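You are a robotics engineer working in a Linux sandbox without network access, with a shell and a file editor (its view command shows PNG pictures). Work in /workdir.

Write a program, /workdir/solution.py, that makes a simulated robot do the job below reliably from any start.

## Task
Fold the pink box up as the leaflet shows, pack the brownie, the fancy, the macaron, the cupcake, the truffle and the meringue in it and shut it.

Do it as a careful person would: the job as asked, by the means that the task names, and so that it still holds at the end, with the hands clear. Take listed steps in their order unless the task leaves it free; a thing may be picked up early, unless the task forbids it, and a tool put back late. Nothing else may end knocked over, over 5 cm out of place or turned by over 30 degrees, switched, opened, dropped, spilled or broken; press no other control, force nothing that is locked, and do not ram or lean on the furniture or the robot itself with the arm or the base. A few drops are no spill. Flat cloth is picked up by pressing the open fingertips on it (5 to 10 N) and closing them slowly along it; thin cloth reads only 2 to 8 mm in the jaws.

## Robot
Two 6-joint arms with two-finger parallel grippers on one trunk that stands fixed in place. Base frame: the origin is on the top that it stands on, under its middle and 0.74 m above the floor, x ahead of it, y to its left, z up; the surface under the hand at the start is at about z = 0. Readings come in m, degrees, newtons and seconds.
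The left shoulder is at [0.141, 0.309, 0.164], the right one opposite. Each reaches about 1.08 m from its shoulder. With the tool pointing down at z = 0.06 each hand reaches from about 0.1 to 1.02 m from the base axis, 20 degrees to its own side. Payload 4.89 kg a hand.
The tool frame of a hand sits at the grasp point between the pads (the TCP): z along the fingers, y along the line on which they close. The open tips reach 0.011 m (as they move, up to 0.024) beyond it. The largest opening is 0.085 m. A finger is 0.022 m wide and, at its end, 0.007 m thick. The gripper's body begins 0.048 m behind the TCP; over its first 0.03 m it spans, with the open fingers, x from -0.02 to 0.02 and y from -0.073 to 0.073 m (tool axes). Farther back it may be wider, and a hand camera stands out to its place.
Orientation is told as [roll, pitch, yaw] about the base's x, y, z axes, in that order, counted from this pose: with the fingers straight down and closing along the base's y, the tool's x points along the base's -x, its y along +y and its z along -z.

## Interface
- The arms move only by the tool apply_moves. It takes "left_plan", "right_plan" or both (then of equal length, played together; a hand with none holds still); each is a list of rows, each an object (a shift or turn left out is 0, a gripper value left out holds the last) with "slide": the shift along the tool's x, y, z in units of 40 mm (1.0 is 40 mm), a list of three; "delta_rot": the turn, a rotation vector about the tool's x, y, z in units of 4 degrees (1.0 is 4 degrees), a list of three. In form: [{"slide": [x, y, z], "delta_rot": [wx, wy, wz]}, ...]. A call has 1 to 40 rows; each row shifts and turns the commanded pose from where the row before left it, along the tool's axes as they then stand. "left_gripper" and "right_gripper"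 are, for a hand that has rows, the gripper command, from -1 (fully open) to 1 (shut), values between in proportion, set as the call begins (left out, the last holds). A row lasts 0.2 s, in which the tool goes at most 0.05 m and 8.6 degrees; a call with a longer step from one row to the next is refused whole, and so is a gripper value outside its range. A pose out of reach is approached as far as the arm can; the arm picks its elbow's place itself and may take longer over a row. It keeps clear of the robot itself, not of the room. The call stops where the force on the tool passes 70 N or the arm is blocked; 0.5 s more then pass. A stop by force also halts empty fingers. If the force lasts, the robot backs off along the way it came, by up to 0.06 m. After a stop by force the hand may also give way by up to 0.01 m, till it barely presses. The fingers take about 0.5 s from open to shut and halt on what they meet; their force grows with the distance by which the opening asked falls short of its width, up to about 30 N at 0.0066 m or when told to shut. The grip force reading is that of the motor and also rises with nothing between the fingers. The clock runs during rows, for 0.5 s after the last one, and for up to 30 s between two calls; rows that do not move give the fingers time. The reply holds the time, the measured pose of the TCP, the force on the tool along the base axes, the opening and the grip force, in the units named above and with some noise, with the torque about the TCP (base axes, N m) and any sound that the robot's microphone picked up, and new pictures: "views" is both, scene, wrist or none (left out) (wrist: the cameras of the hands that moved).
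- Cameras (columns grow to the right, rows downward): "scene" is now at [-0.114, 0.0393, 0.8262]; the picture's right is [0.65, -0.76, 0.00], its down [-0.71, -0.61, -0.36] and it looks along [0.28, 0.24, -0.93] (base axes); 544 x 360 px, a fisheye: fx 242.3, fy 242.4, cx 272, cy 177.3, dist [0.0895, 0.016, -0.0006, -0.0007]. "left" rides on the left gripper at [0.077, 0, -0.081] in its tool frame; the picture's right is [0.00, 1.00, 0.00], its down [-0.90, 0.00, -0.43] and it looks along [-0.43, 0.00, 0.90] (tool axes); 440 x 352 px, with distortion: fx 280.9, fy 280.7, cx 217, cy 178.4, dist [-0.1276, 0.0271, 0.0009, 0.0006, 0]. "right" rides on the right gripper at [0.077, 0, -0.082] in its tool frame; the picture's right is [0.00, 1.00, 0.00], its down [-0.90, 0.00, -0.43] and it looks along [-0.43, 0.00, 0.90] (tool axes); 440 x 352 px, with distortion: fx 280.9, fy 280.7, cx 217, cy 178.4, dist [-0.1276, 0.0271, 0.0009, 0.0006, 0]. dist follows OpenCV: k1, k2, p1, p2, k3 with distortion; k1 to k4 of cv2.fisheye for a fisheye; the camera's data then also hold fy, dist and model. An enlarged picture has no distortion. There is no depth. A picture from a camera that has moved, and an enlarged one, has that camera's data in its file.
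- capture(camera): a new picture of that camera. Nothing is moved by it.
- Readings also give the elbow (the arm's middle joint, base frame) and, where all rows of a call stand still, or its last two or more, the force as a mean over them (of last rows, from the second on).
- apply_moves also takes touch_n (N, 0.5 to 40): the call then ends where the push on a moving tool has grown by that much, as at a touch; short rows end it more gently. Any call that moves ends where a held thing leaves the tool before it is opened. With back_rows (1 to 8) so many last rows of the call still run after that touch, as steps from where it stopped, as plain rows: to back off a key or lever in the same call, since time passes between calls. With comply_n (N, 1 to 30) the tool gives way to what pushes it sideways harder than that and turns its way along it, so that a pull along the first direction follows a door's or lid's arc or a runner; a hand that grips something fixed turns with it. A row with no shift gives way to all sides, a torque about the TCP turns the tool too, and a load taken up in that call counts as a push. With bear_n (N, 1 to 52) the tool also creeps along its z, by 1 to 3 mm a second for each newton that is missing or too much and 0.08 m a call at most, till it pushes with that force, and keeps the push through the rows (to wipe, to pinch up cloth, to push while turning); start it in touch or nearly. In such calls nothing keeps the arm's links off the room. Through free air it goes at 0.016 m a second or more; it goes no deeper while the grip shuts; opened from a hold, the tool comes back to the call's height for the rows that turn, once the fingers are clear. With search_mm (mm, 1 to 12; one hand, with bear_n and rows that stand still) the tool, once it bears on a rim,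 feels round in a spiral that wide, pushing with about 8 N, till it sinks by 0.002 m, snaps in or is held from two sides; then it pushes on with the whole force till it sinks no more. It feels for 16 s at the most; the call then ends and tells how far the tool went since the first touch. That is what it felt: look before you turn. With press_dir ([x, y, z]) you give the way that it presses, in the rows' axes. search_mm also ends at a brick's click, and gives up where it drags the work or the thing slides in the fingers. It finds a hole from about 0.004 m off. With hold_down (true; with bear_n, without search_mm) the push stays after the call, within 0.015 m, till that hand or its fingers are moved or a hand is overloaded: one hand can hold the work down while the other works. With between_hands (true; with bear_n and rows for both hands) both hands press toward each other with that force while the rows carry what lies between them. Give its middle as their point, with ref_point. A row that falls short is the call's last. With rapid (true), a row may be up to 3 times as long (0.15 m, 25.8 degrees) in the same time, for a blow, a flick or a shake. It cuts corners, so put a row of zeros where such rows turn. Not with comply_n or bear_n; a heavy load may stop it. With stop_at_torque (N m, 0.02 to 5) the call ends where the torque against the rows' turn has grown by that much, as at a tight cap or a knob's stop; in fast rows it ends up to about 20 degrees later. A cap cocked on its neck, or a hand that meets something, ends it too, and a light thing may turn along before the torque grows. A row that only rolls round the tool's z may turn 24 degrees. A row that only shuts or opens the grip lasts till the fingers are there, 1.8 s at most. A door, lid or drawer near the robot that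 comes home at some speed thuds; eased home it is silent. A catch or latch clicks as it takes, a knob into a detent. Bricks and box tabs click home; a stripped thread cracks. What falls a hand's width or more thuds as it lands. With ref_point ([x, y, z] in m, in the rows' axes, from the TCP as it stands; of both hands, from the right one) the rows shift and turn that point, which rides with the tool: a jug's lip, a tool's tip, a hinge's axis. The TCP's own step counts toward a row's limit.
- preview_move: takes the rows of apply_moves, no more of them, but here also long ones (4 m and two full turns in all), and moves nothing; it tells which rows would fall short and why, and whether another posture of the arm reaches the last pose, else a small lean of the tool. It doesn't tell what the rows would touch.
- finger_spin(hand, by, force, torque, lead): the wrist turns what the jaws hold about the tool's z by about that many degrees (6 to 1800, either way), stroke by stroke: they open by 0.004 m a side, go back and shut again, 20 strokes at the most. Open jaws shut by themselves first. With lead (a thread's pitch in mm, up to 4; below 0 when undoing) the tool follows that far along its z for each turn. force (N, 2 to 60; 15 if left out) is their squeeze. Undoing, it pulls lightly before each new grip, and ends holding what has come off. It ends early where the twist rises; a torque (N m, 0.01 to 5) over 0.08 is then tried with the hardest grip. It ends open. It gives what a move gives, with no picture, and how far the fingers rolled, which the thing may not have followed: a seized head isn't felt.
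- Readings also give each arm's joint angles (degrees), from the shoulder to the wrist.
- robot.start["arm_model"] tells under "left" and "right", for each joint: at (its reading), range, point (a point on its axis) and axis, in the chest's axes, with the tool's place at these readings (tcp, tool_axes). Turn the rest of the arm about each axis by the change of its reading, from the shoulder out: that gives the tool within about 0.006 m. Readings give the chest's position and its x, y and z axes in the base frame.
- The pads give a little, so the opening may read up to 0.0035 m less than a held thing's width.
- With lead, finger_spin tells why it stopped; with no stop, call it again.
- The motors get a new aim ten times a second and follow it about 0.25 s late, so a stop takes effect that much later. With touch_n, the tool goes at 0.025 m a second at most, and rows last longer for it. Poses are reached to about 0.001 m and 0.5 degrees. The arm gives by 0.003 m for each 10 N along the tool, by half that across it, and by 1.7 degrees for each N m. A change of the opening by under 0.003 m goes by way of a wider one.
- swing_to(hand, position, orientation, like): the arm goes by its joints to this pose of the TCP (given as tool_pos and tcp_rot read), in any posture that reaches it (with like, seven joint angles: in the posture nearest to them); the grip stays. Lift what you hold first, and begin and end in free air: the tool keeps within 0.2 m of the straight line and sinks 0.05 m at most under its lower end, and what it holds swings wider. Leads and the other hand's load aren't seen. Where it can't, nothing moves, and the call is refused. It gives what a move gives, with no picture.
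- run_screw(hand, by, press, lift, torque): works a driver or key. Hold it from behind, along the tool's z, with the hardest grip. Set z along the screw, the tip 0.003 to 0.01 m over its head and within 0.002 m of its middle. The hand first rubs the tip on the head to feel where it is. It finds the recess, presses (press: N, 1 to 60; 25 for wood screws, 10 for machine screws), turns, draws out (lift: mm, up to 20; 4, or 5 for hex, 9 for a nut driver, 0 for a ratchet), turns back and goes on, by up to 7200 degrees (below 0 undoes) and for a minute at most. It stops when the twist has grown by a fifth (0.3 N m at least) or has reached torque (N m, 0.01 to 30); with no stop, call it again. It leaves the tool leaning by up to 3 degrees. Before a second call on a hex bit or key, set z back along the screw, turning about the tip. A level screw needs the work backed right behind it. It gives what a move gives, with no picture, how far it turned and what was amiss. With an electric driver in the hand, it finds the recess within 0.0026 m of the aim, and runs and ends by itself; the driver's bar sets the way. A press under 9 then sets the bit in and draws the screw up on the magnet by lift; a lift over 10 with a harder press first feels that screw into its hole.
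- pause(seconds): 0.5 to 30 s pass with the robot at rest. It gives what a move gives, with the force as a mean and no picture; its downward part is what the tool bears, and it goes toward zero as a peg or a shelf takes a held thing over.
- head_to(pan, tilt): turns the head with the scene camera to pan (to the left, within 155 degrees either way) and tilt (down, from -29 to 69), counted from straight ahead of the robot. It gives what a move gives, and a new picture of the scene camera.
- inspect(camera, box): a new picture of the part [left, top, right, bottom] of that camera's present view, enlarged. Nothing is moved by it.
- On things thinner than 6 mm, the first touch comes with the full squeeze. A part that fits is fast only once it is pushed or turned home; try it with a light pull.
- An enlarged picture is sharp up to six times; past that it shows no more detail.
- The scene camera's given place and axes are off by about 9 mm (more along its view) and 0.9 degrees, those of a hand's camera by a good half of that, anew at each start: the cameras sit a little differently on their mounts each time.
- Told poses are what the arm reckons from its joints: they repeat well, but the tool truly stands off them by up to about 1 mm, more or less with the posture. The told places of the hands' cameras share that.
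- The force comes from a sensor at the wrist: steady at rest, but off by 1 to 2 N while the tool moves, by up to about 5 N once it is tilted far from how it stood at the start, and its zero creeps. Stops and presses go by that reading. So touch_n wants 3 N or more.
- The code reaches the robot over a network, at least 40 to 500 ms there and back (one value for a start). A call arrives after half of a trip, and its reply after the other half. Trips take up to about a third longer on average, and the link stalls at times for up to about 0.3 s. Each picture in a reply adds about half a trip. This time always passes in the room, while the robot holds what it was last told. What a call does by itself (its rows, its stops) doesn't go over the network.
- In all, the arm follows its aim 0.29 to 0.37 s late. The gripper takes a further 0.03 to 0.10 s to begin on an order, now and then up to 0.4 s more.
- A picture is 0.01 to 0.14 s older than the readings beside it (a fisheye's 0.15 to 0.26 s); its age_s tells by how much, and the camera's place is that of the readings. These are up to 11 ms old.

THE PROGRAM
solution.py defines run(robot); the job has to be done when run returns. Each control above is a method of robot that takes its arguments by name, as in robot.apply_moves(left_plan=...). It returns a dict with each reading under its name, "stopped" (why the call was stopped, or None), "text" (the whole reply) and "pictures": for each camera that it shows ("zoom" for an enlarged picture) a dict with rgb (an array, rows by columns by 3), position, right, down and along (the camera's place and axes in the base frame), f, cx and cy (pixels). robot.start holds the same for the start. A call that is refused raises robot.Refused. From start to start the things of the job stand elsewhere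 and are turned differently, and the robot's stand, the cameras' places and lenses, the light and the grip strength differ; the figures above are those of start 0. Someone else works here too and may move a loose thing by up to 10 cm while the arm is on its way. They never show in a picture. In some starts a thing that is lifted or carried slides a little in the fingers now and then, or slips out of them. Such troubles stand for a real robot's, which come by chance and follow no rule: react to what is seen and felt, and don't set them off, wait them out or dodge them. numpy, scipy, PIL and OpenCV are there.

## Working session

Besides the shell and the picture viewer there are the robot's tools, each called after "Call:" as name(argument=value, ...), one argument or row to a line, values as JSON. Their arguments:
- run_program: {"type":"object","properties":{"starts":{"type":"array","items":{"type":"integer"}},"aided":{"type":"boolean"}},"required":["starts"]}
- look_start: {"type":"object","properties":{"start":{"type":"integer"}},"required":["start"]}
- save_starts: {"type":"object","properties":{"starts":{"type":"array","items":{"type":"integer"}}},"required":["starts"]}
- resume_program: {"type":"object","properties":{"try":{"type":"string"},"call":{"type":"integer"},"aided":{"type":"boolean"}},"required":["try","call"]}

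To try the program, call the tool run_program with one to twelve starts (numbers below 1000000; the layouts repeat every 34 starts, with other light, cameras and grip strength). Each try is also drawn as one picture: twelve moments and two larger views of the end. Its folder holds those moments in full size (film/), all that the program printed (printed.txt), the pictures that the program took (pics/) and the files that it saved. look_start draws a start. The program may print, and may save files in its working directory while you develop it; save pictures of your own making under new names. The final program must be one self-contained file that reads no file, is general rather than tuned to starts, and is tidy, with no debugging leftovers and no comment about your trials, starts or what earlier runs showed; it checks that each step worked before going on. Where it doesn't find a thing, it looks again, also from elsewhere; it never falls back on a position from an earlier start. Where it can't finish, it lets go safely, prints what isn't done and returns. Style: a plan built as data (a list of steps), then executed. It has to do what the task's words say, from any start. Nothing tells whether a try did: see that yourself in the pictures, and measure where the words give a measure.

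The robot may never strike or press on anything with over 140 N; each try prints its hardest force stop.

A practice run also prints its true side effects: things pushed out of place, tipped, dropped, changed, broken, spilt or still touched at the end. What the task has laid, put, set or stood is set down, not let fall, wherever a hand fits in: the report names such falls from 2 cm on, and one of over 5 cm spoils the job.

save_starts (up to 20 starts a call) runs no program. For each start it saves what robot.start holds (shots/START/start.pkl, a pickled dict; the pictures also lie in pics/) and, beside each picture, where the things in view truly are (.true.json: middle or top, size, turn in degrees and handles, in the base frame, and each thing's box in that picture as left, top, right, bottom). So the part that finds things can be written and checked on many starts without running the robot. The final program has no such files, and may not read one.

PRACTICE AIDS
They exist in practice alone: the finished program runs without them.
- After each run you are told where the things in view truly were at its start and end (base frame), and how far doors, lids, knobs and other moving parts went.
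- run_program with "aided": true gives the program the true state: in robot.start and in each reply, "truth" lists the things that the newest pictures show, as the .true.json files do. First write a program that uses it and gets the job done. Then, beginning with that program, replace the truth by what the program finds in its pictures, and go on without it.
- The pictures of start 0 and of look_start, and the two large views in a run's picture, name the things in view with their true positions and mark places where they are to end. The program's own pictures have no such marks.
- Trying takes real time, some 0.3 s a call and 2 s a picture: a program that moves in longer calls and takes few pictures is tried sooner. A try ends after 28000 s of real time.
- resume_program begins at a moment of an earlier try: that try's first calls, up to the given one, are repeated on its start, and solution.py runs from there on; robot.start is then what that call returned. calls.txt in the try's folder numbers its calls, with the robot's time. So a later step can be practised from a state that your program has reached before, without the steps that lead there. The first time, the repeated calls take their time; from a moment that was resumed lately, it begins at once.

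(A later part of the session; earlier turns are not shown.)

```bash
cd /workdir && cat src/e_job.py | head -520
```

```text
# ---------------------------------------------------------------- the skills

HOLD_TURNS = [(yaw, lean, toward) for lean in (0, 15, 30, 45) for toward in (range(0, 360, 30) if lean else [0])
              for yaw in (range(0, 360, 45) if lean < 40 else (toward, toward + 180))]
GRASP_HEIGHT = 2.5  # of the fingertips over what a sweet stands on
Grip = namedtuple("Grip", "yaw lean width")


def rest(pose, rows):
    return [(pose, SLOW)] * rows


def spread_out(strokes, count=6):
    """A few poses of the strokes that lie far apart."""
    poses = np.array([pose for stroke in strokes for pose, _ in stroke])
    wrists = poses[:, :3] @ (60, 0, -150, 1)
    picks = [0]
    while len(picks) < count:
        picks.append(norm(wrists[:, None] - wrists[picks]).min(1).argmax())
    return poses[picks]


class Job:
    """The skills that the plan's steps name. Each raises Trouble unless it sees that it has worked."""

    def __init__(self, robot):
        self.robot = robot
        self.arms = Arms(robot)
        self.eyes = Eyes(robot, self.arms)
        self.attempt = 0
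        self.held = None

    # -- moving about the box

    def box(self):
        return on_table(*self.eyes.place)

    def placed(self, stroke):
        return [(self.box() @ pose, pace) for pose, pace in stroke]

    def stroke(self, hand, stroke, width=None):
        return self.arms.move({hand: self.placed(stroke)}, None if width is None else {hand: width})

    def hover(self, goals, widths):
        """Takes hands to poses over the box and parks any other."""
        self.arms.travel({**PARKED, **{h: self.box() @ pose for h, pose in goals.items()}}, widths)
        self.check_place()

    def check_place(self):
        expected = self.eyes.place
        self.eyes.see_box()
        if norm((self.eyes.place - expected) * (1, 1, 3)) > 20:
            raise Trouble("the box has been moved")

    def check_angle(self, name, least):
        self.eyes.see_box(name)
        if self.eyes.angles[name] < least:
            raise Trouble(f"the {name} stands at {self.eyes.angles[name]:.0f} degrees")

    def bring(self, station):
        """Moves the box to where the arms have room for the next fold."""
        flat = self.eyes.angles.get("left side", 0) < 70
        too_near = max(6 - self.arms.to_furniture(box_edges(station, self.eyes.angles)).min(), 0)
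        station = np.subtract(station, (too_near, 0.0, 0.0))
        for _ in range(5):
            if norm((self.eyes.place - station) * (1, 1, 3)) < (14 if flat else 8):
                return
            place = self.eyes.place
            stops = [station, np.append(station[:2], place[2]), np.append(place[:2], station[2])]
            stop = max(stops, key=lambda stop: min(self.room_to_drag([place, stop, station]), 0) // 5)
            (self.slide if flat else self.tow)(stop)
        raise Trouble("the box does not follow the hand")

    def swept(self, stops):
        """The edges of the box all along its way through these places."""
        return np.concatenate([box_edges(place, self.eyes.angles)
                               for a, b in zip(stops, stops[1:]) for place in np.linspace(a, b, 7)])

    def room_to_drag(self, stops):
        edges = self.swept(stops)
        standing = edges[edges[..., 2].max(1) > 10]
        return capsule_gaps(FEET, FEET_RADII, standing, 0).min(initial=self.arms.to_furniture(edges).min())

    def best_drag(self, grips, station):
        """The hand, pose and opening, out of these, with most room on the way to the station."""
        line = np.array([on_table(*p) for p in np.linspace(self.eyes.place, station, 8)])

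        def merit(choice):
            hand, pose, width = choice
            poses = np.concatenate([line @ pose, raised(line[[-1, 0]] @ pose, 65)])
            joints = arm_joints(hand, poses)
            wraps = np.abs(np.diff(joints[:8], axis=0)).max() > 90
            far = np.abs(joints[0] - arm_joints(hand, self.arms.aim[hand])).max()
            return min(self.arms.room_alone(hand, poses, width).min(), 40) - width / 8 - far / 50 - 99 * wraps

        return max(((hand, *grip) for hand in HANDS for grip in grips), key=merit)

    def drag_line(self, pose, station):
        return [(on_table(*p) @ pose, 15) for p in np.linspace(self.eyes.place, station, 5)]

    def slide(self, station):
        """Drags the flat blank by pressing two fingertips on a part that is far out of place."""
        spots = [((128, y), yaw, 26) for y in (106, -107) for yaw in range(0, 360, 45)]
        spots += [((127, 0), yaw, 80) for yaw in (0, 180)]
        if self.eyes.angles.get("left side", 0) > 5:
            spots = [((0, 105), yaw, 80) for yaw in (90, 270)]
        off = [norm(carry(self.box() - on_table(*station), (*spot, 0))) for spot, _, _ in spots]
        grips = [(tip_pose((*spot, CARD - 3.8), hand_axes(yaw), width), width)
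                 for (spot, yaw, width), far in zip(spots, off) if far > 0.6 * max(off)]
        hand, pose, width = self.best_drag(grips, station)
        self.hover({hand: raised(pose, 70)}, {hand: width})
        self.stroke(hand, [(raised(pose, 12), 30), (pose, 6)])
        line = self.drag_line(pose, station)
        self.arms.move({hand: line + [line[-1], (raised(line[-1][0], 70), 25)]})
        self.eyes.place = station
        self.eyes.see_box()

    def tow(self, station):
        """Drags the box by a wall that stands."""
        if "inner wall" in self.eyes.fixed:
            grips = [(wall_grasp(0, 30, yaw), 40) for yaw in (0, 180)]
        else:
            grips = [(tip_pose((x, y, 30), hand_axes(yaw)), 40) for x in (101, -101) for y in (0, 40, -40)
                     for yaw in (90, 270)]
        hand, pose, width = self.best_drag(grips, station)
        self.hover({hand: raised(pose, 55)}, {hand: width})
        for height in (30, 0):
            self.stroke(hand, [(raised(pose, height), 14)])
            self.check_place()
        self.pinch(hand, "wall")
        self.arms.move({hand: self.drag_line(pose, station)})
        self.eyes.place = np.array(station, float)
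        self.stroke(hand, rest(pose, 2) + [(raised(pose, 55), 28)], width)
        self.eyes.see_box()

    def hold_choices(self, worker, strokes, spots, shapes):
        """Poses in which the other hand can press on the spots, with the room and the cost of each."""
        arms, helper = self.arms, OTHER[worker]
        turns = [hand_axes(*t) for t in HOLD_TURNS]
        holds = np.array([tip_pose((*spot, CARD + tip_extent(axes, UP)), axes) for spot in spots for axes in turns])
        edges = np.concatenate([box_edges(self.eyes.place, {**self.eyes.angles, **s}) for s in shapes])
        edges = edges[edges[..., 2].max(1) > 10]
        joints = arm_joints(helper, self.box() @ holds)
        room, body = arms.room(helper, joints, 0)
        room = np.minimum(room, 2.5 * capsule_gaps(body[:, 8:], RADII[8:], edges, 0).min((1, 2)))
        holds, joints, body, room = (a[room > 0] for a in (holds, joints, body, room))
        if not len(holds):
            raise Trouble("no room to hold the box")

        def gap_to_worker(body, poses):
            working = arm_shape(worker, arm_joints(worker, self.box() @ poses), 0)[1]
            return capsule_gaps(body[:, None, :14], RADII[:14], working[:, :14], RADII[:14]).min((1, 2, 3))

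        room = np.minimum(room, gap_to_worker(body, spread_out(strokes)))
        for height in (30, 65):
            gaps, body = arms.room(helper, arm_joints(helper, raised(self.box() @ holds, height)), 0)
            ends = np.array([strokes[0][0][0], strokes[-1][-1][0]])
            room = np.minimum.reduce([room, gaps, gap_to_worker(body, ends)])
        far = np.abs(joints - arm_joints(helper, arms.aim[helper])).max(1)
        return holds, room, 9 * (1 + holds[:, 2, 2]) + far / 50

    def hold_for(self, worker, strokes, spots, shapes, width=0):
        """Takes the worker to the start of its strokes and presses the box down with the other hand."""
        helper = OTHER[worker]
        holds, room, cost = self.hold_choices(worker, strokes, spots, shapes)
        for enough in (30, 40, 50, 60):
            best = (np.minimum(room, enough + 10 * self.attempt) - cost).argmax()
            hold = holds[best]
            cost = cost + 99 * (norm(holds[:, :3, 2] - hold[:3, 2]) < 0.01)
            self.hover({worker: strokes[0][0][0], helper: raised(hold, 65)}, {worker: width, helper: 0})
            down = [(raised(hold, 8), 30), (raised(hold, -9), 9)]
            work = strokes[0][:1] * 2 + sum(strokes, [])
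            if self.arms.allowed({helper: self.placed(down), worker: self.placed(work)}):
                self.stroke(helper, down)
                if self.arms.force(helper)[2] < 8:
                    raise Trouble("the hand does not bear on the box")
                return
        raise Trouble("no room for both hands")

    def lift_off(self, hand, height=74):
        self.arms.move({hand: [(raised(self.arms.aim[hand], height), 38)]})

    # -- folding

    def survey(self):
        if not self.attempt:
            self.arms.move({h: [(raised(p, max(370 - p[2, 3], 0)), FAST)] for h, p in self.arms.aim.items()})
        self.arms.travel(ASIDE, {"left": 0, "right": 0})
        self.eyes.survey(self.attempt)

    def calibrate(self, station):
        """Looks at the flat blank from all round, to learn how the cameras really sit."""
        self.bring(station)
        views = []
        for hand in HANDS:
            for yaw, height in ((0, 170), (90, 75), (180, 170), (270, 75))[::1 if hand == "right" else -1]:
                poses = self.box() @ np.array([tip_pose((x, y, height), hand_axes(yaw))
                                               for x, y in ((90, 110), (70, 80), (110, 80), (60, 40))])
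                room = self.arms.room_alone(hand, poses, 0)
                if room.max() > 20:
                    self.arms.travel({**PARKED, hand: poses[np.minimum(room, 35).argmax()]}, {hand: 0})
                    views.append(self.eyes.view(hand))
        self.arms.travel(PARKED)
        self.eyes.calibrate(views)

    def fold_panel(self, name, station, hand, style, along, bend, spots, least):
        self.bring(station)
        strokes = style(name, along, min(bend + 3 * self.attempt, 172))
        self.hold_for(hand, strokes, spots, [{name: 45}, {name: 90}])
        self.eyes.unsure.add(name)
        self.stroke(hand, strokes[0])
        self.stroke(hand, strokes[1])
        if bend > 90 + SPRING_BACK:
            self.robot.pause(seconds=CREEP_TIME - 0.5)
        self.stroke(hand, strokes[2])
        self.lift_off(OTHER[hand])
        self.check_angle(name, least)

    def fold_ear(self, name, station, hand, yaw, spots):
        """Pinches an ear from above and twists it in."""
        self.bring(station)
        self.eyes.see_box(name)
        angle = self.eyes.angles[name]
        strokes = ear_strokes(name, yaw, angle + 22 * (angle < 0), 92 + SPRING_BACK + 2 * self.attempt)
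        self.hold_for(hand, strokes, spots, [{}, {name: 45}, {name: 90}, {name: 150}], 64 if angle < 30 else 36)
        self.stroke(hand, strokes[0])
        self.check_place()
        self.eyes.unsure.add(name)
        self.pinch(hand, name)
        self.stroke(hand, strokes[1])
        self.robot.pause(seconds=CREEP_TIME - 0.5)
        self.stroke(hand, strokes[2])
        self.stroke(hand, strokes[3], 22)
        self.lift_off(OTHER[hand])
        self.check_angle(name, 87)

    def pinch(self, hand, name):
        self.arms.move({hand: rest(self.arms.aim[hand], 1)}, {hand: 0})
        if not 0.7 < self.arms.opening(hand) < 10:
            raise Trouble(f"the {name} is not between the fingers")

    def fold_front(self, station, spots):
        """Raises the front wall, rolls the inner wall over the ears and presses its tabs home."""
        self.bring(station)
        lift, roll = front_strokes(), roll_strokes(46 if self.eyes.angles.get("wall top", 0) > 30 else 76)
        self.hold_for("left", lift + roll[:1], spots, [{"front wall": 90, "wall top": 22, "inner wall": 32}])
        self.eyes.unsure.add("front wall")
        self.stroke("left", lift[0])
        self.stroke("left", lift[1] + lift[2])
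        self.check_angle("front wall", 30)
        self.stroke("left", roll[0], ROLL_WIDTHS[0])
        self.lift_off("right", 25)
        self.arms.edges = box_edges(self.eyes.place, {**self.eyes.angles, "front wall": 90, "inner wall": 50})
        self.arms.travel({"right": PARKED["right"]})
        self.eyes.angles.update({"wall top": 50, "inner wall": 40})
        self.stroke("left", roll[1], ROLL_WIDTHS[1])
        self.press_tabs()
        self.eyes.fix({name: 90 for name in ("front wall", "wall top", "inner wall", "left side", "right side",
                                             "left front ear", "right front ear")})
        self.eyes.see_box()

    def seat_tabs(self):
        """Shuts the jaws on the double wall by steps, so that the tabs drop into their slots on the way."""
        low = wall_grasp(0, 11)
        for width, lean in ((12, 0), (9, 0), (6, 0), (3, 0), (0, 0), (0, 6), (0, 10)):
            self.stroke("left", [(wall_grasp(0, 11, lean=lean), 5)] * 2 + rest(low, 2), width)
            if self.arms.opening("left") < 9.3:
                self.stroke("left", rest(low, 4), max(width + 3.2, 10))
                return self.arms.reply["left_grasp_force"] < 0.45
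        return False

    def press_tabs(self):
        """Seats the tabs, then presses on the wall's top till both have clicked."""
        told, above, high = "", wall_grasp(0, 75), wall_grasp(0, 21)
        for _ in range(4):
            if not self.seat_tabs():
                # Tabs that hang over the floor are drawn down by the grip.
                self.stroke("left", [(high, 5)], 8)
                self.stroke("left", rest(high, 4) + [(wall_grasp(0, 9), 2)], 0)
                continue
            self.stroke("left", [(wall_grasp(0, 66), 20)])
            for z in (51, 49.5, 48):
                if told.count("click") < 2:
                    told += self.stroke("left", [(wall_grasp(0, z), 3)], 0)
            self.stroke("left", [(above, 20)])
            if told.count("click") >= 2:
                return
            self.stroke("left", rest(above, 2) + [(wall_grasp(0, 11), 16)], ROLL_WIDTHS[0])
        raise Trouble("the tabs did not click home")

    def shut_lid(self, station):
        """Swings the lid over and tucks its flap in, whose spring then keeps it shut."""
        shut, ready = {"left": 0, "right": 0}, at_front(110, 110, 18)
        if self.eyes.angles.get("back wall", 0) < 20:
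            self.bring(station)
            swing = lid_stroke()
            self.hover({"left": at_front(70, 100, 22), "right": swing[0][0]}, shut)
            self.stroke("left", [(at_front(70, 64, 22), 20), (at_front(70, 53.5, 22), 5)])
            self.eyes.unsure.add("lid")
            self.stroke("right", swing)
            self.stroke("left", [(at_front(70, 64, 22), 6), (ready, 20)])
        else:
            self.hover({"left": frame((0, 25, 0)) @ ready, "right": at_back(90, 150)}, shut)
            self.stroke("right", [(at_back(90, 110), 20)] + over_hinge(90, 41))
            self.stroke("left", [(ready, 12)])
        for hand, stroke, width in tuck_strokes():
            self.stroke(hand, stroke, width)
        self.robot.pause(seconds=CREEP_TIME)
        self.stroke("left", [(at_front(45, 62, 0), 4), (at_front(70, 130), 35)])
        self.stroke("right", [(at_back(20, 46), 7), (at_back(10, 130), 30)])
        self.eyes.angles.update({"back wall": 88, "lid": 92, "lid flap": 86})
        self.check_shut()

    def check_shut(self):
        self.check_angle("lid", 87)

    # -- the sweets

    def grasp_pose(self, grip, spot, yaw, floor=0):
        axes = hand_axes(yaw, grip.lean, yaw)
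        depth = (15 - GRASP_HEIGHT - tip_extent(axes, UP)) / cos(grip.lean)
        return tip_pose(np.array([spot[0], spot[1], floor + 15]) + axes[:, 2] * depth, axes, grip.width)

    def room_to_reach(self, poses, width):
        both = self.arms.room_alone("left", np.concatenate([poses, raised(poses, 70)]), width)
        return both.reshape(2, -1).min(0)

    def way_to(self, poses):
        return np.abs(arm_joints("left", poses) - arm_joints("left", self.arms.aim["left"])).max(1)

    def best_grip(self, name):
        if name not in self.eyes.sweets:
            self.search(name)
        sweet, (*spot, yaw) = SWEETS[name], self.eyes.sweets[name]
        others = np.array([[(*p[:2], 0), (*p[:2], 12)] for n, p in self.eyes.sweets.items() if n != name])
        grips = [Grip(yaw + a, lean, sweet.length if a % 180 else sweet.width)
                 for a in range(0, 360, 90 if sweet.cornered else 15)
                 for lean in (0, 12, -12, 20, -20, 30, -30, 40, -40, 50)]
        poses = np.array([self.grasp_pose(g, spot, g.yaw) for g in grips])
        hand = arm_shape("left", arm_joints("left", poses), 60)[1][:, 8:]
        beside = np.minimum(capsule_gaps(hand, RADII[8:], others.reshape(-1, 2, 3), 28).min((1, 2), initial=99),
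                            capsule_gaps(hand, RADII[8:], self.arms.edges, 0).min((1, 2)))
        room = np.minimum(self.room_to_reach(poses, 60), 25 + 2 * beside)
        cost = [abs(g.lean) / 4 + (g.width - sweet.width) / 3 + 5 * (abs(g.lean) > 20) for g in grips]
        return grips[np.argmax(np.minimum(room, 32 + 8 * self.attempt) - cost - self.way_to(poses) / 90)]

    def squeeze(self, width):
        """Shuts the left hand lightly, in two steps so that the fingers meet the sweet slowly."""
        for step in (4.5, 0):
            self.arms.move({"left": rest(self.arms.aim["left"], 1)}, {"left": width + step})

    def approach(self, name):
        """Brings the open fingers down round a sweet, and starts over if it is moved meanwhile."""
        arms = self.arms
        for _ in range(5):
            grip = self.best_grip(name)
            spot = first = self.eyes.sweets[name]
            arms.travel({**PARKED, "left": raised(self.grasp_pose(grip, spot, grip.yaw), 70)}, {"left": grip.width + 18})
            for slack, height, pace in ((25, SWEETS[name].height + 4, 14), (9, 0, 2), (9, None, None)):
                found = self.eyes.see_sweet(name)
                if found is None or norm(found[:2] - spot[:2]) > slack:
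                    break
                if height is None:
                    return grip, arms.aim["left"], spot
                spot = found
                pose = raised(self.grasp_pose(grip, spot, grip.yaw + (spot[2] - first[2] + 45) % 90 - 45), height)
                across = raised(pose, arms.aim["left"][2, 3] - pose[2, 3])
                arms.move({"left": [(across, 14), (pose, pace), (pose, pace)]}, **({} if height else {"touch_n": 3.5}))
            self.lift_off("left", max(95 - arms.aim["left"][2, 3], 1))
        raise Trouble(f"the {name} does not stay where it was seen")

    def pick(self, name):
        """Takes a sweet off the table, with a grip too light to dent it."""
        arms = self.arms
        grip, pose, found = self.approach(name)
        for tighter in (0, 0.5, 1, 1.5, 2):
            self.squeeze(grip.width - SWEETS[name].squeeze - tighter)
            with suppress(Trouble):
                arms.move({"left": [(raised(pose, 12), 6)]})
            if self.eyes.holds(name, np.linalg.inv(pose) @ on_table(*found)):
                self.held = name, pose, np.linalg.inv(pose) @ on_table(*found)
                del self.eyes.sweets[name]
                arms.move({"left": [(raised(pose, 58), 25)]})
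                return grip
            arms.move({"left": rest(arms.aim["left"], 1) + [(pose, 8)]}, {"left": grip.width + 8})
        raise Trouble(f"the {name} does not come up with the fingers")

    def put(self, pose):
        """Sets the held sweet down and lets go of it."""
        arms, (name, _, in_hand) = self.arms, self.held
        if not self.eyes.holds(name, in_hand):
            raise Trouble(f"the {name} has slipped out of the fingers")
        arms.move({"left": [(raised(pose, 50), 25), (raised(pose, 12), 20), (pose, 5)]})
        self.held = None
        arms.move({"left": rest(pose, 3) + [(raised(pose, 30), 15), (raised(pose, 75), 25)]},
                  {"left": arms.opening("left") + SWEETS[name].squeeze + 4})
        down = pose @ in_hand
        self.eyes.sweets[name] = np.array([*down[:2, 3], atan2(down[1, 0], down[0, 0])])
        if self.eyes.see_sweet(name) is None:
            raise Trouble(f"the {name} is not where it was set down")

    def set_aside(self, name, zone):
        """Moves a sweet to the nearest free spot outside the zone where the hand can stand upright."""
        grip = self.pick(name)
        spots = np.array([(x, y) for x in range(120, 420, 20) for y in range(40, 320, 20)])
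        others = np.array([p[:2] for p in self.eyes.sweets.values()]).reshape(-1, 2)
        poses = np.array([self.grasp_pose(grip, spot, grip.yaw, 0.5) for spot in spots])
        upright = np.array([tip_pose((*spot, GRASP_HEIGHT), hand_axes(-45)) for spot in spots])
        room = np.minimum.reduce([norm(spots[:, None] - others).min(1, initial=999) - 60,
                                  norm(spots[:, None] - zone).min(1) - 50,
                                  self.room_to_reach(poses, 60), self.room_to_reach(upright, 60)])
        pose = poses[(np.minimum(room, 40) - norm(spots - self.held[1][:2, 3]) / 50).argmax()]
        self.arms.travel({"left": raised(pose, 58)})
        self.put(pose)

    def ground(self, stops):
        """Points of the table that the box passes over on its way through these places."""
        edges = self.swept(stops)
        return np.linspace(edges[:, 0, :2], edges[:, 1, :2], 6).reshape(-1, 2)

    def make_room(self, stations):
        """Clears the ground that the box and the fingers round it will cover."""
        zone = self.ground([self.eyes.place, *stations])
        for name in SWEETS:
            if name in self.eyes.sweets and norm(zone - self.eyes.sweets[name][:2]).min() < 58:
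                self.set_aside(name, zone)

    def search(self, name):
        """Looks for a sweet from above the table, then from closer by with a hand's camera."""
        self.arms.travel(ASIDE)
        self.eyes.find_sweets("scene")
        for spot in ((330, 400), (330, 200), (330, 40), (150, 120), (170, -100)):
            if name not in self.eyes.sweets:
                self.arms.travel({"left": frame((*spot, 330), hand_axes(-60))})
                self.eyes.find_sweets("left")
        if name not in self.eyes.sweets:
            raise Trouble(f"the {name} is nowhere to be seen")

    def pack(self, name, station, column, row):
        self.bring(station)
        if abs(self.best_grip(name).lean) > 20:
            self.set_aside(name, self.ground([self.eyes.place] * 2))
        grip = self.pick(name)
        spot = (column * (68 - grip.width / 2), row)
        poses = np.array([self.grasp_pose(grip, spot, yaw + 90 * column, CARD + 0.5) for yaw in (0, 180)])
        outward = dot(poses[:, :2, 2], np.sign(spot)) < -0.3
        room = self.room_to_reach(self.box() @ poses, grip.width)
        pose = poses[(np.minimum(room, 32) - 15 * outward - self.way_to(self.box() @ poses) / 90).argmax()]
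        self.hover({"left": raised(pose, 75)}, None)
        self.put(self.box() @ pose)
        if norm(self.eyes.sweets[name][:2] - carry(self.box(), (*spot, 0))[:2]) > 15:
            raise Trouble(f"the {name} is not in its place")

    # -- when something has gone wrong

    def let_go(self):
        """Sets down what is held, opens the fingers and lifts the hands clear."""
        arms = self.arms
        if self.held and self.eyes.holds(self.held[0], self.held[2]):
            self.lift_off("left", max(100 - arms.aim["left"][2, 3], 1))
            arms.travel({"left": raised(self.held[1], 58)})
            self.put(self.held[1])
        self.held = None
        for hand in sorted(HANDS, key=lambda h: -arms.aim[h][2, 3]):
            if arms.aim[hand][2, 3] < 95:
                gap = arms.opening(hand)
                arms.move({hand: rest(arms.aim[hand], 1)}, {hand: 60 if 0.7 < gap < 25 else gap + 4})
                self.lift_off(hand, 105 - arms.aim[hand][2, 3])

    def recover(self):
        self.let_go()
        self.arms.travel(ASIDE)
        self.eyes.find_box()
        self.eyes.find_sweets("scene")

    def withdraw(self):
        self.arms.travel(PARKED)
        self.check_shut()
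```

```bash
cd /workdir && cat src/b_motion.py src/f_plan.py dev.py aid.py
```

```text
# ---------------------------------------------------------------- moving the arms

FAST, SLOW = 48, 12  # mm in a row of 0.2 s
ROW_TURN = 8.4
ELBOW_ROOM = 950  # how far to either side the arms may swing
LEAFLET_SIZE = np.array([193, 420, 270])
LEAFLET_SLOPE = 33
PARKED = {"left": frame((380, 330, 330), hand_axes(-45)), "right": frame((-250, -260, 300), hand_axes(110))}
ASIDE = {**PARKED, "left": frame((230, 760, 380), hand_axes(20))}


class Arms:
    """Moves the hands, and keeps them clear of the robot and of what is known to stand around."""

    def __init__(self, robot):
        self.robot = robot
        self.reply = robot.start
        self.aim = {h: self.pose(h) for h in HANDS}
        self.width = {h: self.opening(h) for h in HANDS}
        self.leaflet = None  # x, y and yaw of the middle of its front foot
        self.wall = None  # the same, for the wall behind the table
        self.edges = np.zeros((0, 2, 3))
        self.random = np.random.default_rng(0)

    def pose(self, hand):
        axes = Rotation.from_euler("xyz", self.reply[hand + "_tcp_rot"], degrees=True).as_matrix()
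        return frame(np.multiply(self.reply[hand + "_tool_pos"], 1000), axes @ FINGERS_DOWN)

    def opening(self, hand):
        return 1000 * self.reply[hand + "_opening"]

    def force(self, hand):
        return np.array(self.reply[hand + "_wrist_force"])

    def in_rows(self, paths):
        """Cuts lists of (pose, pace), run together, into the poses between rows. A repeat is a rest."""
        poses = {h: [self.aim[h]] for h in paths}
        for i in range(max(map(len, paths.values()))):
            steps, count = {}, 1
            for h, path in paths.items():
                goal, pace = path[min(i, len(path) - 1)]
                at = poses[h][-1]
                shift = goal[:3, 3] - at[:3, 3]
                twist = Rotation.from_matrix(at[:3, :3].T @ goal[:3, :3]).as_rotvec(degrees=True)
                steps[h] = at, shift, twist
                count = max(count, int(np.ceil(max(norm(shift) / pace, norm(twist) / ROW_TURN) - 1e-6)))
            for h, (at, shift, twist) in steps.items():
                poses[h] += [frame(at[:3, 3] + shift * t, at[:3, :3] @ turn(twist, t))
                             for t in np.arange(1, count + 1) / count]
        return {h: np.array(p) for h, p in poses.items()}

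    @staticmethod
    def plans(poses):
        return {h + "_plan": [{"slide": (step[:3, 3] / 40).tolist(),
                               "delta_rot": (Rotation.from_matrix(step[:3, :3]).as_rotvec(degrees=True) / 4).tolist()}
                              for step in np.linalg.inv(p[:-1]) @ p[1:]] for h, p in poses.items()}

    def allowed(self, paths):
        """Whether the controller would run these paths to their end."""
        poses = self.in_rows(paths)
        picks = np.unique(np.linspace(0, max(map(len, poses.values())) - 1, 41).round().astype(int))
        return "short" not in self.robot.preview_move(**self.plans({h: p[picks] for h, p in poses.items()}))["text"]

    def move(self, paths, widths=None, patience=4, **options):
        """Runs the paths, and returns all that the robot told on the way.

        The robot also stops where a light grip loses its force. The move then goes on: the
        cameras tell afterward whether the thing is still held.
        """
        poses = self.in_rows(paths)
        self.width.update(widths or {})
        grips = {h + "_gripper": float(np.clip(1 - 2 * w / WIDEST, -1, 1)) for h, w in (widths or {}).items()}
        told = ""
        for first in range(0, max(map(len, poses.values())) - 1, 40):
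            part = {h: poses[h][first:first + 41] for h in paths}
            self.reply = self.robot.apply_moves(**self.plans(part), **grips, **options)
            told += self.reply["text"]
            cut = self.reply["stopped"] or "out of reach" * ("out of reach" in self.reply["text"])
            self.aim.update({h: self.pose(h) if cut else part[h][-1] for h in paths})
            slack = re.search(r"(?:row (\d+).*)?left the tool", cut)
            if slack and patience:
                remaining = {h: [(p, FAST) for p in poses[h][first + int(slack[1] or 1):]] for h in paths}
                return told + self.move(remaining, widths, patience - 1, **options)
            if cut:
                raise Trouble(f"a move was cut short: {cut}")
        return told

    def to_furniture(self, points):
        """How far points stand off the wall and the leaflet. Until these are seen, only the air close by is free."""
        if self.wall is None:
            return np.minimum(580 - points[..., 0], np.maximum(points[..., 2] - LEAFLET_SIZE[2], 240 - points[..., 0]))
        x, y, z = np.moveaxis(carry(np.linalg.inv(on_table(*self.leaflet)), points), -1, 0)
        depth, length, height = LEAFLET_SIZE
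        leaflet = np.maximum.reduce([z * sin(LEAFLET_SLOPE) - x * cos(LEAFLET_SLOPE), x - depth,
                                     np.abs(y) - length / 2, z - height])
        wall = -carry(np.linalg.inv(on_table(*self.wall)), points)[..., 0]
        sides = np.minimum(ELBOW_ROOM, 620 + 1.5 * points[..., 2]) - np.abs(points[..., 1])
        return np.minimum.reduce([leaflet, wall, sides])

    def gaps(self, hand, joints, width):
        """Free space of one arm to the furniture and to the robot for rows of joint angles, and its capsules."""
        capsules = arm_shape(hand, joints, width)[1]
        furniture = self.to_furniture(capsules[:, 3:]) - RADII[3:, None]
        return furniture.min((1, 2)), body_clearance(joints, capsules), capsules

    def room(self, hand, joints, width):
        furniture, body, capsules = self.gaps(hand, joints, width)
        return np.minimum(furniture, body), capsules

    def clearances(self, joints, widths):
        """Free space for rows of twelve joint angles: five columns for hard things, four for table and box."""
        hard, low, shapes = [], [], []
        for h, part in zip(HANDS, np.split(np.atleast_2d(joints), 2, 1)):
            *gaps, capsules = self.gaps(h, part, widths[h])
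            shapes.append(capsules)
            hard += gaps
            low += [(capsules[:, 5:, :, 2] - RADII[5:, None]).min((1, 2)) - 50,
                    capsule_gaps(capsules[:, 5:], RADII[5:], self.edges, 0).min((1, 2), initial=99)]
        return np.stack(hard + [capsule_gaps(shapes[0], RADII, shapes[1], RADII).min((1, 2))] + low, 1)

    def joints(self, poses):
        return np.concatenate([arm_joints(h, poses.get(h, self.aim[h])) for h in HANDS])

    def room_alone(self, hand, poses, width, parked=PARKED):
        """Free space of one arm at each of these poses, with the other one out of the way."""
        gaps, capsules = self.room(hand, arm_joints(hand, poses), width)
        other = arm_shape(OTHER[hand], arm_joints(OTHER[hand], parked[OTHER[hand]]), 0)[1]
        return np.minimum(gaps, capsule_gaps(capsules, RADII, other, RADII).min((1, 2)) + 10)

    def route(self, start, goal, widths, moving, margin):
        """Joint angles that lead from start to goal through free space: two random trees that meet."""
        ends = np.array([start, goal])
        tight = self.clearances(ends, widths) - 3
        growth = (margin - 28) / 60 * np.repeat(["left" in moving, "right" in moving, 1, 0], (2, 2, 1, 4))

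        def reach(a, b):
            line = np.linspace(a, b, int(np.abs(b - a).max() / 2.5) + 2)
            away = np.abs(line[:, None] - ends).max(-1, keepdims=True)
            need = np.minimum((tight + growth * away).min(1), margin)
            blocked = (self.clearances(line, widths) < need).any(1)
            return line[max(blocked.argmax() - 2, 0)] if blocked.any() else b

        if reach(start, goal) is goal:
            return [start, goal]
        spread = np.tile([20, 14, 18, 25, 18, 45], 2) * np.repeat([h in moving for h in HANDS], 6)
        trees = [[[start]], [[goal]]]
        for attempt in range(1500):
            target = start + (goal - start) * np.repeat(self.random.random(2), 6)
            target = target + spread * self.random.normal(size=12) * self.random.uniform(0.1, min(0.3 + attempt / 50, 1.5))
            if attempt % 3 == 2 and attempt > 30:
                open_air = frame(self.random.uniform((150, -200, 120), (380, 330, 330)), FINGERS_DOWN)
                hand = self.random.choice(list(moving))
                target[6 * HANDS.index(hand):][:5] = arm_joints(hand, open_air)[:5]
            for tree in trees[::1 if attempt % 2 else -1]:
                branch = min(tree, key=lambda b: norm(b[-1] - target))
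                target = reach(branch[-1], target)
                tree.append(branch + [target])
            if trees[0][-1][-1] is trees[1][-1][-1]:
                break
        else:
            raise Trouble("no free way for the arms")
        way = trees[0][-1] + trees[1][-1][-2::-1]
        for share in (1, 0.5, 1, 0.5, 0.25, 1, 0.15):
            for i in range(len(way) - 2, 0, -1):
                point = way[i] + share * ((way[i - 1] + way[i + 1]) / 2 - way[i])
                if reach(way[i - 1], point) is point and reach(way[i + 1], point) is point:
                    way[i:i + 1] = [] if share == 1 else [point]
        return way

    def travel(self, goals, widths=None):
        """Takes hands through the air to poses."""
        for h in goals:
            if norm(self.pose(h)[:3, 3] - self.aim[h][:3, 3]) > 2.5 and norm(self.force(h)) < 6:
                self.aim[h] = self.pose(h)
        planned = {**self.width, **(widths or {})}
        start, goal = self.joints({}), self.joints(goals)
        if self.clearances(goal, planned)[0, :5].min() < -10:
            raise Trouble("no room for the hand")
        for margin in (28, 36, 44, 30, 52, 60):
            way = self.route(start, goal, planned, goals, margin)
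            line = np.concatenate([np.linspace(a, b, int(np.abs(b - a).max() * 4) + 2) for a, b in zip(way, way[1:])])
            poses = {h: arm_shape(h, part, 0)[0] for h, part in zip(HANDS, np.split(line, 2, 1)) if h in goals}
            cost = 0
            for p in poses.values():
                steps = np.linalg.inv(p[:-1]) @ p[1:]
                twist = np.degrees(Rotation.from_matrix(steps[:, :3, :3]).magnitude())
                cost = np.maximum(cost, np.maximum(norm(steps[:, :3, 3]) / FAST, twist / ROW_TURN))
            cost = np.append(0, np.cumsum(cost))
            picks = [0]
            while cost[-1] - cost[picks[-1]] > 1:
                picks.append(np.searchsorted(cost, cost[picks[-1]] + 1) - 1)
            paths = {h: [(p, FAST) for p in [*poses[h][picks[1:]], goals[h]]] for h in goals}
            if self.allowed(paths):
                return self.move(paths, widths)
        raise Trouble("the controller allows no way for the arms")


# ---------------------------------------------------------------- the plan

Step = namedtuple("Step", "goal skill settings")
ATTEMPTS = 4


def spots(xs, ys):
    return [(x, y) for x in xs for y in ys]


def build_plan():
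    """Stations are places (x, y, yaw) of the box, between the robot's feet, where a fold has room."""
    first, second, third, fourth, fifth = (80, -195, 0), (97, -184, 7), (55, -195, 18), (52, -185, -64), (108, -182, -35)
    packing = (135, -190, -90)

    def panel(name, station, hand, style, along, bend, least, xs, ys):
        return Step(f"fold the {name}", Job.fold_panel, dict(
            name=name, station=station, hand=hand, style=style, along=along, bend=bend, least=least, spots=spots(xs, ys)))

    def ear(name, station, hand, yaw, xs, ys):
        return Step(f"fold the {name}", Job.fold_ear, dict(name=name, station=station, hand=hand, yaw=yaw, spots=spots(xs, ys)))

    def sweet(name, column, row):
        return Step(f"pack the {name}", Job.pack, dict(name=name, station=packing, column=column, row=row))

    return [
        Step("find the things", Job.survey, {}),
        Step("make room for folding", Job.make_room, dict(stations=[first, second, third, fourth, fifth])),
        Step("lay the blank ready", Job.calibrate, dict(station=first)),
        panel("left side", first, "left", fold_strokes, 0, 168, 84, (-70, -50), (0,)),
        panel("right side", second, "right", fold_strokes, 20, 168, 84, (60, 40), (10,)),
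        ear("right front ear", third, "right", 90, (30, 70), (-105, -140)),
        ear("left back ear", third, "left", 270, (-80, -55), (105, 125)),
        ear("left front ear", fourth, "left", 270, (0, 35), (-105, -45)),
        ear("right back ear", fourth, "right", 90, (-70, 0), (160,)),
        Step("raise and lock the front wall", Job.fold_front, dict(station=fifth, spots=spots((-20, 0, 20), (-55,)))),
        panel("left lid wing", (108, -197, -116), "right", hook_strokes, -26, 160, 85, (-20, 0, 20), (-160,)),
        panel("right lid wing", (106, -150, -62), "right", hook_strokes, -26, 161, 85, (20, 60), (-160, -190)),
        panel("lid flap", (146, -198, -98), "right", hook_strokes, 0, 103, 38, (0, 20, 40), (-165, -185)),
        sweet("brownie", -1, -38),
        sweet("fancy", 1, -38),
        sweet("macaron", -1, 32),
        sweet("cupcake", 1, 32),
        sweet("truffle", 0, -45),
        sweet("meringue", 0, 22),
        Step("shut the lid", Job.shut_lid, dict(station=(106, -195, -90))),
        Step("take the hands away", Job.withdraw, {}),
    ]


def carry_out(job, step):
    """Tries a step, with a fresh look after each failure. Tells whether it has worked."""
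    for job.attempt in range(ATTEMPTS):
        try:
            if job.attempt:
                job.recover()
            step.skill(job, **step.settings)
            return True
        except (Trouble, job.robot.Refused) as trouble:
            print(f"Could not {step.goal}: {trouble}.")
    return False


def run(robot):
    job, plan = Job(robot), build_plan()
    while plan and carry_out(job, plan[0]):
        plan.pop(0)
    if not plan:
        return print("The box is folded, packed and shut.")
    try:
        job.let_go()
    except (Trouble, robot.Refused) as trouble:
        print(f"Could not lift the hands clear: {trouble}.")
    print("Not done:", "; ".join(step.goal for step in plan))
# ---- dev helpers (truth printing)
np.set_printoptions(precision=1,suppress=True,linewidth=200)
class Spy:
    def __init__(s,robot,quiet=False):
        s.r=robot; s.start=robot.start; s.Refused=robot.Refused; s.T={}; s.seen=[]; s.quiet=quiet; s.last={}
        if 'left_tool_pos' not in s.start: s.start=robot.pause(seconds=.5)
        s.note(s.start)
    def note(s,r):
        if r.get('truth'): s.seen=[t['name'] for t in r['truth']]
        for t in r.get('truth') or []: s.T[t['name']]=t
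        return r
    def place(s):
        x=s.T['pink box']; return np.array([x['centre'][0]*1000,x['centre'][1]*1000,x['yaw']%360-180])
    def angles(s): return {k[9:]:t['now'] for k,t in s.T.items() if 'now' in t and k.startswith('pink box')}
    def moved(s,k):
        v=s.T[k]['now']
        if abs(v-s.last.get(k,0))>0.9: s.last[k]=v; return True
    def state(s):
        if 'pink box' not in s.T: return ''
        ab=lambda k:''.join(w[0] for w in k[9:].split())
        return ('' if 'pink box' in s.seen else '?')+f"B{s.place()} t{s.T['pink box']['tilt']} "+' '.join(f"{ab(k)}={s.T[k]['now']:.0f}" for k in s.seen if 'now' in s.T[k] and s.moved(k))
    def show(s,r,k):
        if s.quiet and not r['stopped'] and 'heard' not in r['text']: return
        ex=[l for l in r['text'].split('\n') if not l.startswith(('left_','right_','chest','head','time_s','right joints','left joints','pictures'))]
        if ex: print('  !!',[e[:70] for e in ex])
        o=''.join(f" {h[0].upper()}{len(k[h+'_plan']) if h+'_plan' in k else ''} o{r[h+'_opening']*1000:.1f} g{r[h+'_grasp_force']:.1f} F{[round(f) for f in r[h+'_wrist_force']]}" for h in ('left','right') if h+'_plan' in k)
        print(' '.join((f"{r['time_s']:.0f}"+o.replace(', ',',')+' '+s.state()).split()))
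    def apply_moves(s,**k):
        r=s.note(s.r.apply_moves(**k)); s.show(r,k); return r
    def pause(s,**k):
        r=s.note(s.r.pause(**k)); s.show(r,k); return r
    def preview_move(s,**k):
        r=s.r.preview_move(**k)
        if 'short' in r['text']: print('  preview:',re.sub(r'row (\d+, )+','',r['text'])[:110].replace('\n',' '))
        return r
    def __getattr__(s,n):
        f=getattr(s.r,n); return lambda **k:s.note(f(**k))

# ---- dev: truth-based eyes that record pictures
import pickle,time
class TruthEyes:
    def __init__(s,robot,arms):
        s.r=robot; s.arms=arms; s.angles={}; s.sweets={}; s.unsure=set(); s.fixed=set(); s.packed=set(); s.n=0
    def shot(s,cam,box=None):
        r=s.r.inspect(camera='scene',box=box) if box else s.r.capture(camera=cam); p=dict(list(r['pictures'].values())[0])
        p['rgb']=cv2.imencode('.png',p['rgb'])[1]; p['cam']=cam; p['poses']={h:s.arms.pose(h) for h in HANDS}; p['widths']={h:s.arms.opening(h) for h in HANDS}; return p
    def record(s,tag,pics,**k):
        s.n+=1; pickle.dump(dict(tag=tag,pics=pics,truth=dict(s.r.T),place=s.r.place(),angles=s.r.angles(),guess=getattr(s,'place',None),**k),open(f'look{s.n:03d}.pkl','wb'))
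    def zoom(s,lo,hi):
        c=s.cam; P=np.array([(x,y,0) for x in (lo[0],hi[0]) for y in (lo[1],hi[1])])/1000-c['position']; P=P@np.array([c['right'],c['down'],c['along']]).T
        uv=cv2.fisheye.projectPoints(P[None],np.zeros(3),np.zeros(3),np.array([[c['f'],0,c['cx']],[0,c['f'],c['cy']],[0,0,1.]]),np.array(c['dist'],float))[0][0]
        return s.shot('scene',[int(v) for v in np.clip([*uv.min(0),*uv.max(0)],0,[543,359]*2)])
    def sync(s):
        s.place=s.r.place(); s.angles.update(s.r.angles())
        for side in ('left','right'):
            for e in (' front ear',' back ear'):
                if s.angles.get(side+' side',0)>70 and abs(s.angles.get(side+e,0))<1: s.angles[side+e]=-41
        s.arms.edges=box_edges(s.place,s.angles)
    def survey(s,attempt):
        s.cam=s.r.head_to(pan=0,tilt=68)['pictures']['scene']
        s.record('survey',[s.shot('scene'),s.zoom((-250,-560),(350,60)),s.zoom((-100,-130),(620,540)),s.zoom((200,-620),(760,200))]); s.sync(); s.arms.leaflet=leaflet_of(s.r.T['leaflet']); s.arms.wall=wall_of(s.r.T['leaflet']); s.find_sweets(None)
    def true(s,n): t=s.r.T[n]; return np.array([t['centre'][0]*1000,t['centre'][1]*1000,t['yaw']])
    def find_sweets(s,cam):
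        if cam: s.record('sweets',[s.zoom((-100,-130),(620,540)) if cam=='scene' else s.shot(cam)])
        s.sweets.update({n:s.true(n) for n in [*SWEETS,'plug'] if n in s.r.T and n not in s.packed})
    def view(s,h): return s.shot(h)
    def calibrate(s,views): s.record('calib',views+[s.zoom((-250,-500),(330,60))]); s.sync()
    def see_box(s,name=None,reach=0,pivot=None):
        s.record('box',[s.zoom((-250,-500),(330,60))]+[s.shot(h) for h in HANDS if s.arms.aim[h][2,3]<250],name=name); s.sync(); name and print(' see',s.r.state())
        if name=='front wall' and 'pink box front wall' not in s.r.seen: s.angles[name]=42
    find_box=see_box
    def fix(s,a): s.angles.update(a); s.fixed|=set(a)
    def see_sweet(s,n):
        s.record('sweet',[s.shot('left')],name=n); s.sweets[n]=s.true(n); return s.sweets[n]
    def holds(s,n,in_hand):
        s.record('held',[s.shot('left')],name=n,in_hand=in_hand); return s.r.T[n]['foot_top_z'][0]>.006
def leaflet_of(t):
    th=t['yaw']+90; return (t['centre'][0]*1000-96.5*cos(th),t['centre'][1]*1000-96.5*sin(th),th)
LAY={(391,-153):(0,575),(429,-220):(1,636),(414,-340):(2,647),(443,-281):(3,610),(441,-117):(4,625),(482,-302):(5,658),(435,-222):(6,606),(430,-188):(7,604),(446,-240):(8,632),(405,-222):(9,592),(421,-300):(10,645),(466,-183):(11,630),(383,-267):(12,583),(471,-105):(13,612),(467,-15):(14,644),(479,-192):(15,600),(490,-153):(16,616),(410,-248):(17,622),(446,-232):(18,635),(426,-245):(19,578),(463,-289):(21,578),(457,-342):(22,638),(477,-302):(23,634)}
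def layout(t): return LAY[min(LAY,key=lambda k:abs(k[0]-1000*t['centre'][0])+abs(k[1]-1000*t['centre'][1]))]
def wall_of(t): return (layout(t)[1]+8,0,0)
Eyes=TruthEyes
_run,_co=run,carry_out
def carry_out(job,step):
    job.robot.quiet=not step.goal.startswith(LOUD); return _co(job,step)
def run(robot): _run(Spy(robot,True))
LOUD=('none',)
```

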